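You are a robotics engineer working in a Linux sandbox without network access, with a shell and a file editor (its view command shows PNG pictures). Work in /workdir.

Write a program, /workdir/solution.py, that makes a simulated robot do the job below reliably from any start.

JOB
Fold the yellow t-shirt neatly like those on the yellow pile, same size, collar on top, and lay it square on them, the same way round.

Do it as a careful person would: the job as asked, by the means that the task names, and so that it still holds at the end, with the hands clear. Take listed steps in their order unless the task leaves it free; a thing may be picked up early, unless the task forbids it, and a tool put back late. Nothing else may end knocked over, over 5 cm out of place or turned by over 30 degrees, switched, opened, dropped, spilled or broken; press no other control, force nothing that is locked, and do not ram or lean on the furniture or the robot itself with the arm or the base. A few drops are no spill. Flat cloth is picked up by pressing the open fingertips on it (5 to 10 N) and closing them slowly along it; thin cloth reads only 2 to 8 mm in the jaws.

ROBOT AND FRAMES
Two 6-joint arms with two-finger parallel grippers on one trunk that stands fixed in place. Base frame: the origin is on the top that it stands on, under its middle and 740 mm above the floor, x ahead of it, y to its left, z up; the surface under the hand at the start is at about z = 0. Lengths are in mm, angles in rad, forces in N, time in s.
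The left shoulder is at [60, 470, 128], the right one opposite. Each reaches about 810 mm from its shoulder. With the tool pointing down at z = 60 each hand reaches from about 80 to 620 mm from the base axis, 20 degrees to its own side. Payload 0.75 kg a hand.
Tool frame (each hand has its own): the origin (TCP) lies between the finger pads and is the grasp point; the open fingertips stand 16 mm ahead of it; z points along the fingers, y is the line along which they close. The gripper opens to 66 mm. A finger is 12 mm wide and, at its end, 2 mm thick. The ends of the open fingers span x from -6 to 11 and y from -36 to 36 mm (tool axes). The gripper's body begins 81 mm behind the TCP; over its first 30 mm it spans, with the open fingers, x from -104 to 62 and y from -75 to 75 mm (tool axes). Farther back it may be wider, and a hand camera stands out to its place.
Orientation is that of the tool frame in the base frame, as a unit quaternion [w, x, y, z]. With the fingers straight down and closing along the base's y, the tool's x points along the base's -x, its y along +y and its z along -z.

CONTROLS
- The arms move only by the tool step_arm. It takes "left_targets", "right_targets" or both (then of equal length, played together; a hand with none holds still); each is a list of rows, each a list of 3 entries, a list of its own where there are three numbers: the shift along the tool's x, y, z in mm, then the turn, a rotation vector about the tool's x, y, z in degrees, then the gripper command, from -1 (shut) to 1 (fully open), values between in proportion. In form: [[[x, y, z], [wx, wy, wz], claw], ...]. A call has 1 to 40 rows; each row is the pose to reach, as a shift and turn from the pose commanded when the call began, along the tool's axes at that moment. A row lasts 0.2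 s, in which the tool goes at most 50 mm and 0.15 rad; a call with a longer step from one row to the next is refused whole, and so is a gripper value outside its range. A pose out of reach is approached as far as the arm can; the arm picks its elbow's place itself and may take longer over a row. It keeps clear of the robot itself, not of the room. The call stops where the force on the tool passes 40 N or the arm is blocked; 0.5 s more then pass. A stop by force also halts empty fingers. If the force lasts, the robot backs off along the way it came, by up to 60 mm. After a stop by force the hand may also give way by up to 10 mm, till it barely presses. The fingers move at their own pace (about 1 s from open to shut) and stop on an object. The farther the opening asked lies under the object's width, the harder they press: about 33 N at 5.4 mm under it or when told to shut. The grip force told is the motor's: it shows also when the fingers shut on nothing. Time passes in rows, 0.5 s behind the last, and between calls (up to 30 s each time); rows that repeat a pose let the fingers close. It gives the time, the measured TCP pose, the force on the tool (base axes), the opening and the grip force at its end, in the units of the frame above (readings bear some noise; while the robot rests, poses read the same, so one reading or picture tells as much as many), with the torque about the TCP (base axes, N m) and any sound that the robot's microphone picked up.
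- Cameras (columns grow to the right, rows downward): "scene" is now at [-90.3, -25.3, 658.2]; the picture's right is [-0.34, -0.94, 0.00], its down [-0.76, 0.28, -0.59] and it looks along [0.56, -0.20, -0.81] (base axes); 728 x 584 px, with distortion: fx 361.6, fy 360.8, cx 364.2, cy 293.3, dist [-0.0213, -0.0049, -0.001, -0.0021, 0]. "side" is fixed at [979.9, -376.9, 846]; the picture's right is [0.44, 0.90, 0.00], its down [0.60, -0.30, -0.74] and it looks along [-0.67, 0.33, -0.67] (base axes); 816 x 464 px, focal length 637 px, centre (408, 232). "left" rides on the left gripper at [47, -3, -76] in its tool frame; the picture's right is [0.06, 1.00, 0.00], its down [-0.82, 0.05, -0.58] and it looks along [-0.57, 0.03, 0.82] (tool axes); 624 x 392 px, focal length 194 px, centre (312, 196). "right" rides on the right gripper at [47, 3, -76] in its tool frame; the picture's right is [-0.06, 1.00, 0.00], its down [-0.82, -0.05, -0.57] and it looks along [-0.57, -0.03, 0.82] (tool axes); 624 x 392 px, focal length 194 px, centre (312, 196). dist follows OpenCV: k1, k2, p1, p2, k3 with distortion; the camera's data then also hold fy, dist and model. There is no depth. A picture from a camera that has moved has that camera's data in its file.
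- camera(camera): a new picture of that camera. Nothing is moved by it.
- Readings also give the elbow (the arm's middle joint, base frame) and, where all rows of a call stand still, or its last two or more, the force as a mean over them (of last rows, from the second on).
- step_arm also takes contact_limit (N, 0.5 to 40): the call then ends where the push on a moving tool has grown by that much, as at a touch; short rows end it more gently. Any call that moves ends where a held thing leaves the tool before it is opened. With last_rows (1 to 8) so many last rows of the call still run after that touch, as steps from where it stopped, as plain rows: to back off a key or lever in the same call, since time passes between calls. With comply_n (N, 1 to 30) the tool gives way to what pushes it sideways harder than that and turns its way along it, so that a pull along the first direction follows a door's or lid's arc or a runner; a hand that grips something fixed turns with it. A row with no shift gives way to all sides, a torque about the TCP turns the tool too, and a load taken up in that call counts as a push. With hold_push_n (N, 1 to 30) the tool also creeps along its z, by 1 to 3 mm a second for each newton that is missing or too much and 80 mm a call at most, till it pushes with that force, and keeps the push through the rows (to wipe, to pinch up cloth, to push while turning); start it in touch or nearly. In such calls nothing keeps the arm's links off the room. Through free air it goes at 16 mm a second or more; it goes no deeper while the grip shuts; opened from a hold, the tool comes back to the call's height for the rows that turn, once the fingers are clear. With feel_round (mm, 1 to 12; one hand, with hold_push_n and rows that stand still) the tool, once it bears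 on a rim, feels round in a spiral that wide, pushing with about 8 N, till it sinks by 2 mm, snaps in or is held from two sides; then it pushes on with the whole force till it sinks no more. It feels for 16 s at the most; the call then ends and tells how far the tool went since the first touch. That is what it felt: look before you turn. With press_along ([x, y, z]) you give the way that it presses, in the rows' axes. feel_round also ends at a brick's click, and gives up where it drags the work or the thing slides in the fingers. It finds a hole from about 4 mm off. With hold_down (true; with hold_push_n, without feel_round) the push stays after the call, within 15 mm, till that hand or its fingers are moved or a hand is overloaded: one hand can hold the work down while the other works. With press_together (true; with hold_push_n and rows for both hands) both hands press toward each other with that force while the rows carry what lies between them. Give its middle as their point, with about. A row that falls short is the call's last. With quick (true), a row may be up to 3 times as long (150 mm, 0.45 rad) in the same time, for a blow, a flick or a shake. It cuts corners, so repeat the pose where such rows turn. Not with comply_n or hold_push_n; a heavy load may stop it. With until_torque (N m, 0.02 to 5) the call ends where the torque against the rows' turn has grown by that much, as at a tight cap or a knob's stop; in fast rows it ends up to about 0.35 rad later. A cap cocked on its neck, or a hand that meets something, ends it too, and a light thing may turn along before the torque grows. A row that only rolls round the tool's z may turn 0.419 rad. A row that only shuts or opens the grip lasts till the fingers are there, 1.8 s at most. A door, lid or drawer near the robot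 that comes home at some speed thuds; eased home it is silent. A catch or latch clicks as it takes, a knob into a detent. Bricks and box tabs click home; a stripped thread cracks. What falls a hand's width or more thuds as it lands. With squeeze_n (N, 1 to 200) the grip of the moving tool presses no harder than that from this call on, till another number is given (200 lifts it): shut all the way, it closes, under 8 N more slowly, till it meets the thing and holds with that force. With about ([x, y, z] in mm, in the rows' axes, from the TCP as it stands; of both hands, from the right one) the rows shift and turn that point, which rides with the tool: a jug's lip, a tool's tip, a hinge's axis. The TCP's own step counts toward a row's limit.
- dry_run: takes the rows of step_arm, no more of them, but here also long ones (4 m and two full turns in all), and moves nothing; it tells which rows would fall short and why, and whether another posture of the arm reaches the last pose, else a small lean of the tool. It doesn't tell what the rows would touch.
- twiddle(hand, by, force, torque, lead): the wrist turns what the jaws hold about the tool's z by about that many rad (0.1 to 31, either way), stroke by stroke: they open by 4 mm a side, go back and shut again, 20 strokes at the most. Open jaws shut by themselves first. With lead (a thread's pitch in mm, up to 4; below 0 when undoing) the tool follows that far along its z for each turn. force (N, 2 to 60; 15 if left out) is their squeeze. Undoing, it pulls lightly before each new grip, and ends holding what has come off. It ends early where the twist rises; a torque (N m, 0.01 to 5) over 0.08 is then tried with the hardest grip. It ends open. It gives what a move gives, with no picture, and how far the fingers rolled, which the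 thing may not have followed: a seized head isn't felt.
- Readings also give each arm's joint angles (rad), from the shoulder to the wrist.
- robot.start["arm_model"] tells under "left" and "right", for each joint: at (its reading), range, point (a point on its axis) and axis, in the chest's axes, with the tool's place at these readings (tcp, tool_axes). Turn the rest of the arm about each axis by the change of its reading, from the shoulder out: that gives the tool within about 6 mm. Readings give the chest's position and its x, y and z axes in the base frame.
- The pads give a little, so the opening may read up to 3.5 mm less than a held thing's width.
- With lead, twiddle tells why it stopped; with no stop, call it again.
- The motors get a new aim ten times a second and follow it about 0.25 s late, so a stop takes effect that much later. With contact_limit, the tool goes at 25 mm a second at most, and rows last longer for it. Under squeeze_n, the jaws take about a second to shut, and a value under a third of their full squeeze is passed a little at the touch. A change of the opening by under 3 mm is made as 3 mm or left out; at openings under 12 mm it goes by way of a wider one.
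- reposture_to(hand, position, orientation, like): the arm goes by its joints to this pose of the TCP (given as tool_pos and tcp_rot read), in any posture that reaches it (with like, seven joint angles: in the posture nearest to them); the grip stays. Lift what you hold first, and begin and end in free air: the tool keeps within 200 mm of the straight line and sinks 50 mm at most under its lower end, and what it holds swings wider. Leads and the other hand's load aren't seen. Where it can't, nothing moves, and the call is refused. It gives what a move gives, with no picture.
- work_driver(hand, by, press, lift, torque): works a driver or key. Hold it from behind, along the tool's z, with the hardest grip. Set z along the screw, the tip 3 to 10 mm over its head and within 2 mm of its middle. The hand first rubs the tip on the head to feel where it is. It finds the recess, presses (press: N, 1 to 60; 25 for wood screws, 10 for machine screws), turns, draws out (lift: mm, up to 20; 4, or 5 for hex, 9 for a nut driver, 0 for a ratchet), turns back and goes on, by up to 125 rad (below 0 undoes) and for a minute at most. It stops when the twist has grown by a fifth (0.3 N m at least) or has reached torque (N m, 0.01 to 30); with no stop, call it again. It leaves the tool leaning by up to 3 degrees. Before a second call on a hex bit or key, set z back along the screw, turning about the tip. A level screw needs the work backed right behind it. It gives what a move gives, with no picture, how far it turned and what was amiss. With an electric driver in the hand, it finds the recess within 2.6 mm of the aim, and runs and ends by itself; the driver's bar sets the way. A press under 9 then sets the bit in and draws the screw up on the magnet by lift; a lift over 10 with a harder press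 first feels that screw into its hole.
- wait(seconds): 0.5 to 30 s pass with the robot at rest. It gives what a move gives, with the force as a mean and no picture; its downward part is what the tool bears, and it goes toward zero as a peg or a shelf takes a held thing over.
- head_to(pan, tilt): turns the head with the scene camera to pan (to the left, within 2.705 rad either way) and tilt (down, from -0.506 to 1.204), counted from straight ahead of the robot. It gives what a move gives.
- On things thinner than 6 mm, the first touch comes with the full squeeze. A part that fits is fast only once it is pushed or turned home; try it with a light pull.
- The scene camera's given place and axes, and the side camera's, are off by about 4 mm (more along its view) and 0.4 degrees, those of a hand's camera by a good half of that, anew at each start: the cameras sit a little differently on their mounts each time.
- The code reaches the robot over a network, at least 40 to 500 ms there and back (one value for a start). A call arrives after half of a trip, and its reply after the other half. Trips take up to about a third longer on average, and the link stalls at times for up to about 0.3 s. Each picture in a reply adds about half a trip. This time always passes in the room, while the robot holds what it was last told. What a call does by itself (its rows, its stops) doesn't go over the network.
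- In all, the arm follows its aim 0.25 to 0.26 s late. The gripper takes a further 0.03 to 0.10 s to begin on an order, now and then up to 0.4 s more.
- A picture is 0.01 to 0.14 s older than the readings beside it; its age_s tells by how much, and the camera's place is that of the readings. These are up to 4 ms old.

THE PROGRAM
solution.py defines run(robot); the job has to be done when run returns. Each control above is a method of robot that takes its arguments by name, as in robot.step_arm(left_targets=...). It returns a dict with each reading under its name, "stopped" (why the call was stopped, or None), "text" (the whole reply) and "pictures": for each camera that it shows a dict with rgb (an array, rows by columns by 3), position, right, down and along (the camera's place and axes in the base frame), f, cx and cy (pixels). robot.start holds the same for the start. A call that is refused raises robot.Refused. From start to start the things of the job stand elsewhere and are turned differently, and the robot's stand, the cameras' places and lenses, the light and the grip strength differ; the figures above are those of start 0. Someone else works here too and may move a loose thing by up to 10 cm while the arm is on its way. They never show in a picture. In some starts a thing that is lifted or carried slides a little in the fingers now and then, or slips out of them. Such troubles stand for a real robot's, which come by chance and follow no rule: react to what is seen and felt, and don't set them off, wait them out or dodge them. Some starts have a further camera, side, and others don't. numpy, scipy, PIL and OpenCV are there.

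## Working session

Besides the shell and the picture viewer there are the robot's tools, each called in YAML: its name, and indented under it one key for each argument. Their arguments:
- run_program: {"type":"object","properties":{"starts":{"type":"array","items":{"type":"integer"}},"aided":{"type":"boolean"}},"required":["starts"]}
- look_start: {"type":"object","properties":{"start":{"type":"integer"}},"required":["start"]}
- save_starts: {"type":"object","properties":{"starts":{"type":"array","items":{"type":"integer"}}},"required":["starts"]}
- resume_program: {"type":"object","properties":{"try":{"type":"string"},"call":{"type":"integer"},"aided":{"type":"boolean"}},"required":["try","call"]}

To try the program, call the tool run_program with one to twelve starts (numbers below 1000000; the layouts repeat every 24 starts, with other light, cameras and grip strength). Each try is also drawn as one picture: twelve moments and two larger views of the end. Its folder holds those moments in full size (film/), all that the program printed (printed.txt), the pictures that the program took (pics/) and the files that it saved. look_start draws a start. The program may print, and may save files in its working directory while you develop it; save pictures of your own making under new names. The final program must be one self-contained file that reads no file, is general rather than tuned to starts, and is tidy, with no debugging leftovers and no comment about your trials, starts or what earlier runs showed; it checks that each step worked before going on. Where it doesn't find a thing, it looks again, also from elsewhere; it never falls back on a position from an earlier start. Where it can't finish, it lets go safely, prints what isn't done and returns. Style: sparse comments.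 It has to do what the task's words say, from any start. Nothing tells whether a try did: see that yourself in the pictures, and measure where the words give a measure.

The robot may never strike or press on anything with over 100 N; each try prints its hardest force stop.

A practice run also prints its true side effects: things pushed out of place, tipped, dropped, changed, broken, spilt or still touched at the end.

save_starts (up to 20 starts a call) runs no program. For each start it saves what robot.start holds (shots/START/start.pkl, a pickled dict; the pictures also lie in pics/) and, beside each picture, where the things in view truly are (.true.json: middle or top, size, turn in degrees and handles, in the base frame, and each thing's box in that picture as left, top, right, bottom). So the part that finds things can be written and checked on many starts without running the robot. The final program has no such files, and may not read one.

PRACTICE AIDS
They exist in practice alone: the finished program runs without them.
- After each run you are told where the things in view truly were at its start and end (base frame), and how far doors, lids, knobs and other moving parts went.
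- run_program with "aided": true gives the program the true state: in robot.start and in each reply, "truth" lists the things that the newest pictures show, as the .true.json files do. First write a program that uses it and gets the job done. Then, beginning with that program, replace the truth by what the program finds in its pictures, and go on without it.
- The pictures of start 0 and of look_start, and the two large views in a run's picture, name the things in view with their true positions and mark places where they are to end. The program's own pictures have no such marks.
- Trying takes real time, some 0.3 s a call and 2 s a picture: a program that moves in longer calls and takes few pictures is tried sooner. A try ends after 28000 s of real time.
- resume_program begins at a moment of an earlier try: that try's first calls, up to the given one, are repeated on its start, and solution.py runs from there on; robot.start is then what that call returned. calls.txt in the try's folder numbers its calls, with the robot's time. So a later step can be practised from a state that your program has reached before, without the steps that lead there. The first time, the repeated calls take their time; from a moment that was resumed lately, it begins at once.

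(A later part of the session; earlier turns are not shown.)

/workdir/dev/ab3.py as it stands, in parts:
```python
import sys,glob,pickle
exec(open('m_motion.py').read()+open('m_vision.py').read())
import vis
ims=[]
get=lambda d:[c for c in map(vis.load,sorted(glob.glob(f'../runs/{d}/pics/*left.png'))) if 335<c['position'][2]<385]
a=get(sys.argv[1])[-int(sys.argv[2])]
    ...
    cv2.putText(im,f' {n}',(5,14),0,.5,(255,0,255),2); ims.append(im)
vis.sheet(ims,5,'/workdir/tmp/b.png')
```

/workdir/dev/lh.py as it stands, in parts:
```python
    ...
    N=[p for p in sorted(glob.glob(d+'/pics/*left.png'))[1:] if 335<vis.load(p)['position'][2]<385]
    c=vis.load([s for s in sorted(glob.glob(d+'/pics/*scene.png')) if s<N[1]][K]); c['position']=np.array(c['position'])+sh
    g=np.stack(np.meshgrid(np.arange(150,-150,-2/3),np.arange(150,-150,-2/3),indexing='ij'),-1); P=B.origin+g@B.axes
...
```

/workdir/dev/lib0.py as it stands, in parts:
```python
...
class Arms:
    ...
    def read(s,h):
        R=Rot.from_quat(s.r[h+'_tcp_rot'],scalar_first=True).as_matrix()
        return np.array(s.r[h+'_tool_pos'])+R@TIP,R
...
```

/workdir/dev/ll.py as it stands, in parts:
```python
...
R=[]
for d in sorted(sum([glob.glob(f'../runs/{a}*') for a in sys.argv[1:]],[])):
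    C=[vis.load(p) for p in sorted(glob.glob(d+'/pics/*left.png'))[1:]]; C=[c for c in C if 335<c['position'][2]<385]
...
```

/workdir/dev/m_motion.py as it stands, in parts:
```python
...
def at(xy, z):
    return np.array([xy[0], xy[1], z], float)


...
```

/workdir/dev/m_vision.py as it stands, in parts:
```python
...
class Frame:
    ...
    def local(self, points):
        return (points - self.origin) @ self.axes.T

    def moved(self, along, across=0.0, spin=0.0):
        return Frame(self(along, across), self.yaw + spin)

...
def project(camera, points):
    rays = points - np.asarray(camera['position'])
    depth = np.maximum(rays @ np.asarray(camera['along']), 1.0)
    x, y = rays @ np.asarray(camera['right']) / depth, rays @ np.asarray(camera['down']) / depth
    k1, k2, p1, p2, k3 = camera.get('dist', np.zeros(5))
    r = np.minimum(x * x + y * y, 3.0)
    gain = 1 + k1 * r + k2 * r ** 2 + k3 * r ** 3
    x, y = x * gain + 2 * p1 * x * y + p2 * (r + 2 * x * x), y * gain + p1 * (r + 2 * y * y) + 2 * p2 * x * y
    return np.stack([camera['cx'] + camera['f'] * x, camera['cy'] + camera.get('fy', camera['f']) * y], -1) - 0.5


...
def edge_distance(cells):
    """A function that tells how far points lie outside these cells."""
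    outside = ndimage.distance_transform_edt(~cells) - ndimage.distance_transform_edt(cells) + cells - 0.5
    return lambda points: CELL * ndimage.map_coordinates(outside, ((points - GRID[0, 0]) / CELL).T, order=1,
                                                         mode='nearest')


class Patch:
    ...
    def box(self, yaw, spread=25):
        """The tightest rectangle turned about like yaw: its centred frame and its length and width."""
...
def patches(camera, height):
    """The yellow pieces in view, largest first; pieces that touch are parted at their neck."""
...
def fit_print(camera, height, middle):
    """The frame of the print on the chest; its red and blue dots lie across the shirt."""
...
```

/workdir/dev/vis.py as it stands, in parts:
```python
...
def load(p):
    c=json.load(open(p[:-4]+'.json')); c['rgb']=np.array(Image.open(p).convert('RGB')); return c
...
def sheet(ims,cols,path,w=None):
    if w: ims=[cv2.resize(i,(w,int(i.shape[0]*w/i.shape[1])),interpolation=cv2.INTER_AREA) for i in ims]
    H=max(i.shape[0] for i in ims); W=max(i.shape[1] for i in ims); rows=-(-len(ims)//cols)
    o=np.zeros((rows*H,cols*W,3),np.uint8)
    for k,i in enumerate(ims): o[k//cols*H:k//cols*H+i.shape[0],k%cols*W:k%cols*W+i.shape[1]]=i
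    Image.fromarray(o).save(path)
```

View /workdir/runs/067_start130/film.png

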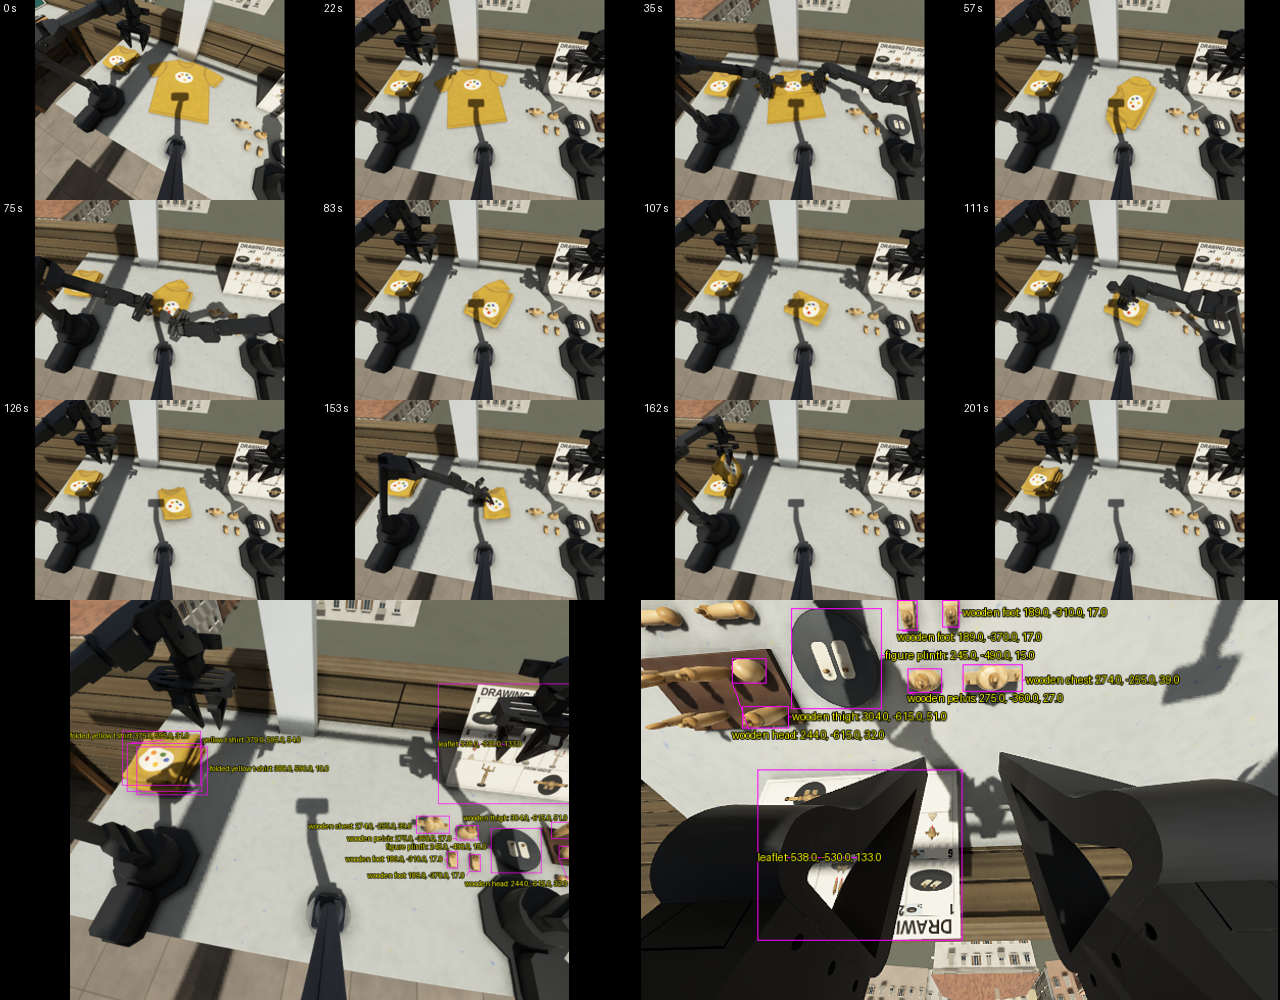

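```bash
cd /workdir/dev; cat > eg.py <<'E'
# end edges against the pile's real outline, and the last film frame round the pile
import sys,glob
exec(open('m_motion.py').read()+open('m_vision.py').read())
import vis
from PIL import Image
ims=[]
for d in sorted(sum([glob.glob(f'../runs/{a}*') for a in sys.argv[1:]],[])):
    C=[vis.load(p) for p in sorted(glob.glob(d+'/pics/*left.png'))[1:]]; C=[c for c in C if 335<c['position'][2]<385]; a,b=C[0],C[-1]
    p=min([p for p in patches(a,39) if p.motif is not None],key=lambda p:np.linalg.norm(p.motif-a['position'][:2])); F=fit_print(a,39,p.motif).moved(44)
    p=min(patches(a,30),key=lambda p:np.linalg.norm(p.middle-F.origin))
    q=min(patches(b,50),key=lambda p:np.linalg.norm(p.middle-F.origin))
    P,Q=F.local(p.edge),F.local(q.edge)
    print(d[8:],'near,right',(Q.min(0)-P.min(0)).round(),'far,left',(Q.max(0)-P.max(0)).round(),'size diff',(q.box(F.yaw)[1]-p.box(F.yaw)[1]).round(),
          'out %.0f in %.0f'%(edge_distance(p.cells)(q.edge).max(),edge_distance(q.cells)(p.edge).max()))
    c=vis.load(sorted(glob.glob(d+'/pics/*scene.png'))[-1]); im=np.array(Image.open(sorted(glob.glob(d+'/film/*'))[-1]).convert('RGB'))
    h,w=c['rgb'].shape[:2]; k=min(640/w,400/h); x=project(c,at(F.origin,45))*k+[(640-w*k)/2,(400-h*k)/2]
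    r=c['f']*k*165/((at(F.origin,45)-c['position'])@c['along']); W=300; s=W/2/r
    im=cv2.warpAffine(im,np.array([[s,0,W/2-s*x[0]],[0,s,W/2-s*x[1]]]),(W,W),flags=cv2.INTER_CUBIC)
    cv2.putText(im,d[12:],(5,14),0,.5,(255,0,255),2); ims.append(im)
vis.sheet(ims,6,'/workdir/tmp/b.png')
E
python3 eg.py 066 067; cmp ../solution.py ../runs/067_start131/solution.py && cmp ../solution.py ../runs/066_start108/solution.py && echo "same build"; python3 -m pyflakes ../solution.py 2>&1 | head; grep -n "open(\|truth\|#D" ../solution.py
```

```text
066_start108 near,right [-6.  2.] far,left [10.  4.] size diff [13.  3.] out 18 in 7
066_start109 near,right [-11. -10.] far,left [13.  6.] size diff [ 8. 10.] out 18 in 8
066_start110 near,right [-12.  -5.] far,left [ 4. -4.] size diff [10.  2.] out 17 in 6
066_start111 near,right [-3. -4.] far,left [12. -1.] size diff [8. 5.] out 21 in 5
066_start112 near,right [-14.  -4.] far,left [ 3. -3.] size diff [12.  1.] out 16 in 11
066_start113 near,right [2. 2.] far,left [16.  9.] size diff [10.  6.] out 16 in 8
066_start114 near,right [-12.  -5.] far,left [ 4. -3.] size diff [13.  4.] out 16 in 6
066_start115 near,right [-0. -3.] far,left [10. -1.] size diff [10. -1.] out 15 in 7
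066_start116 near,right [ -6. -13.] far,left [ 9. -0.] size diff [10. 13.] out 20 in 3
066_start117 near,right [-15.  -7.] far,left [-1.  5.] size diff [ 6. 10.] out 21 in 11
066_start118 near,right [4. 8.] far,left [13.  6.] size diff [8. 0.] out 23 in 9
066_start119 near,right [-11.  -1.] far,left [12. -0.] size diff [14. -3.] out 16 in 5
067_start120 near,right [-6.  3.] far,left [14.  4.] size diff [12.  2.] out 14 in 7
067_start121 near,right [-1.  2.] far,left [12. 11.] size diff [6. 7.] out 15 in 9
067_start122 near,right [5. 4.] far,left [15.  8.] size diff [7. 3.] out 21 in 7
067_start123 near,right [-9. -4.] far,left [ 6. -4.] size diff [10.  0.] out 12 in 5
067_start124 near,right [-2. -7.] far,left [11.  0.] size diff [7. 5.] out 17 in 3
067_start125 near,right [1. 5.] far,left [9. 1.] size diff [ 6. -3.] out 16 in 5
067_start126 near,right [ 5. -2.] far,left [13.  3.] size diff [9. 4.] out 20 in 6
067_start127 near,right [ 5. -6.] far,left [16. -2.] size diff [8. 3.] out 24 in 6
067_start128 near,right [-12.   7.] far,left [ 8. 12.] size diff [12.  6.] out 29 in 9
067_start129 near,right [ -5. -10.] far,left [10.  3.] size diff [12. 11.] out 16 in 5
067_start130 near,right [6. 7.] far,left [16. -4.] size diff [ 8. -7.] out 21 in 7
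067_start131 near,right [-3.  4.] far,left [ 8. -1.] size diff [11. -5.] out 12 in 6
same build
python3.13: No module named pyflakes
```

View /workdir/tmp/b.png

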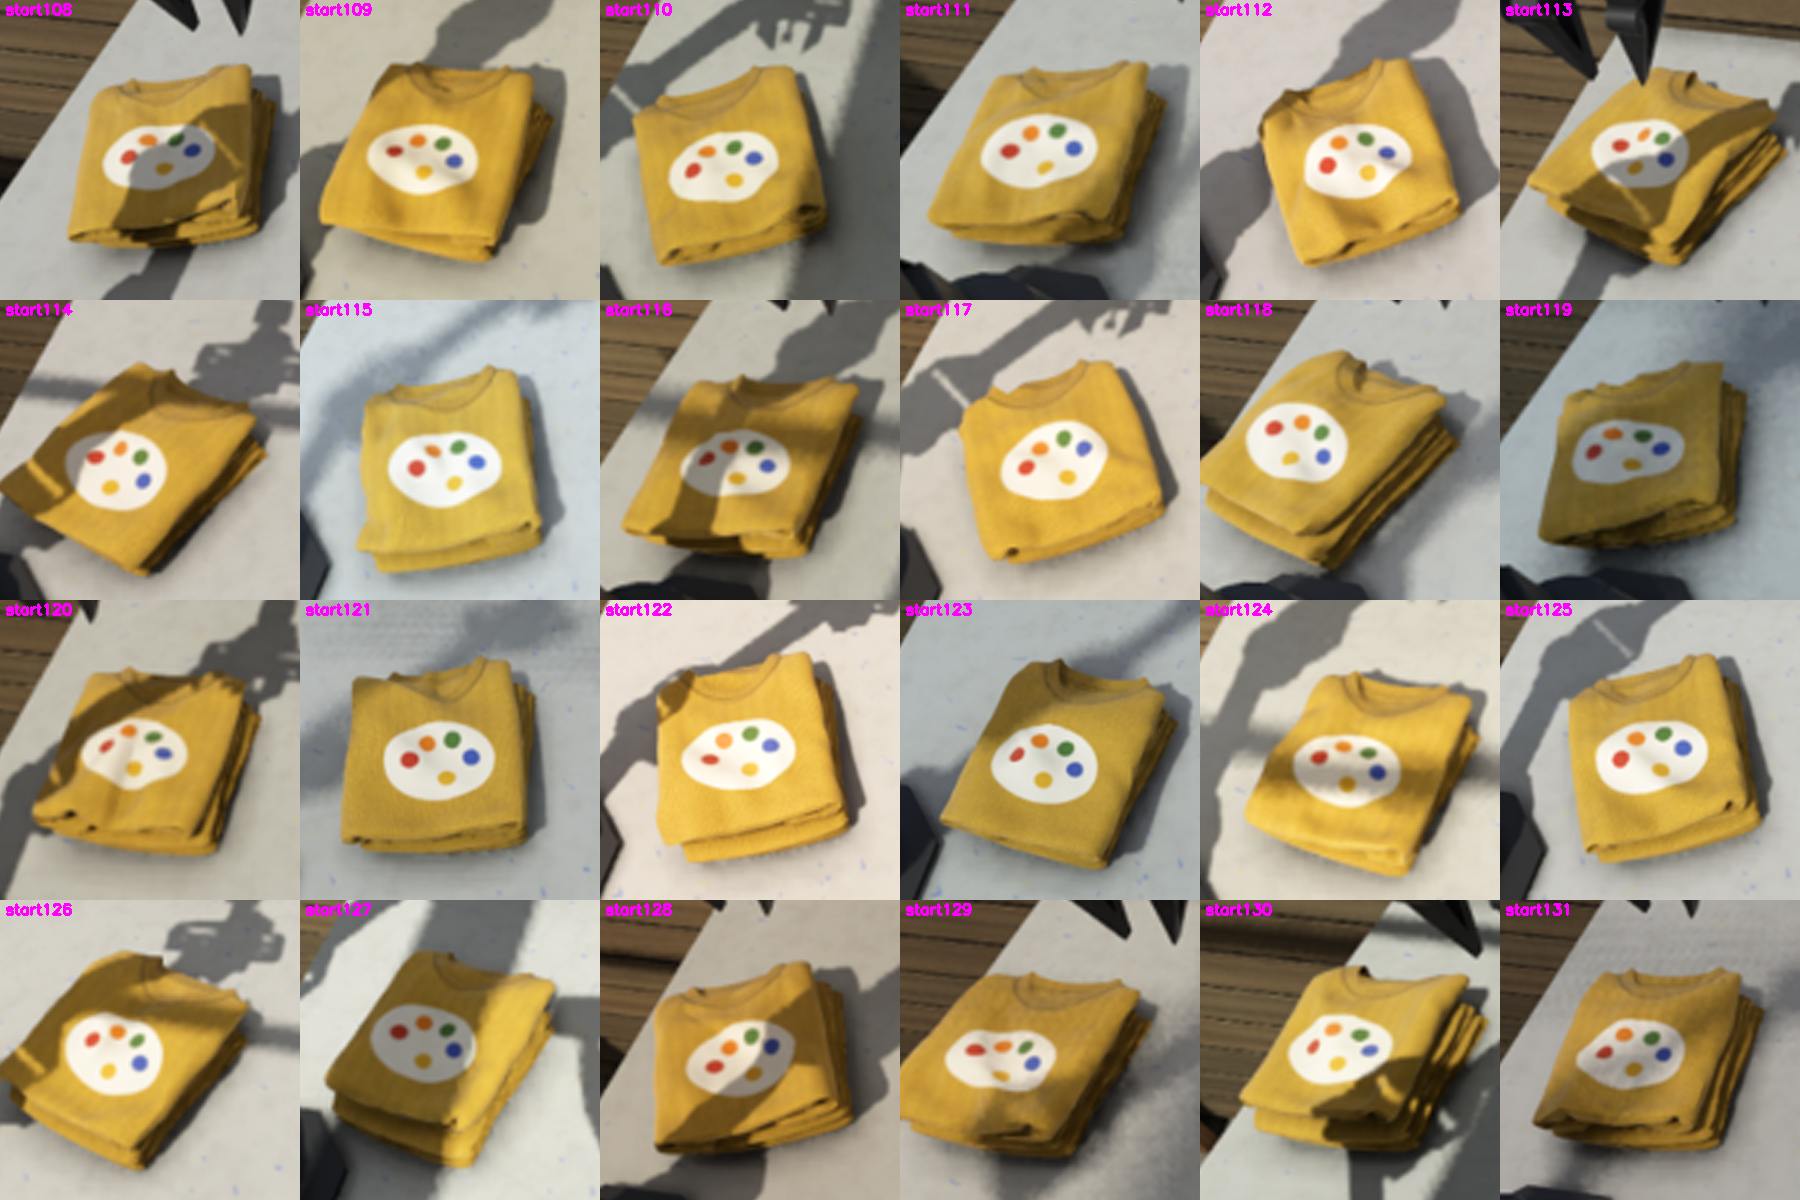

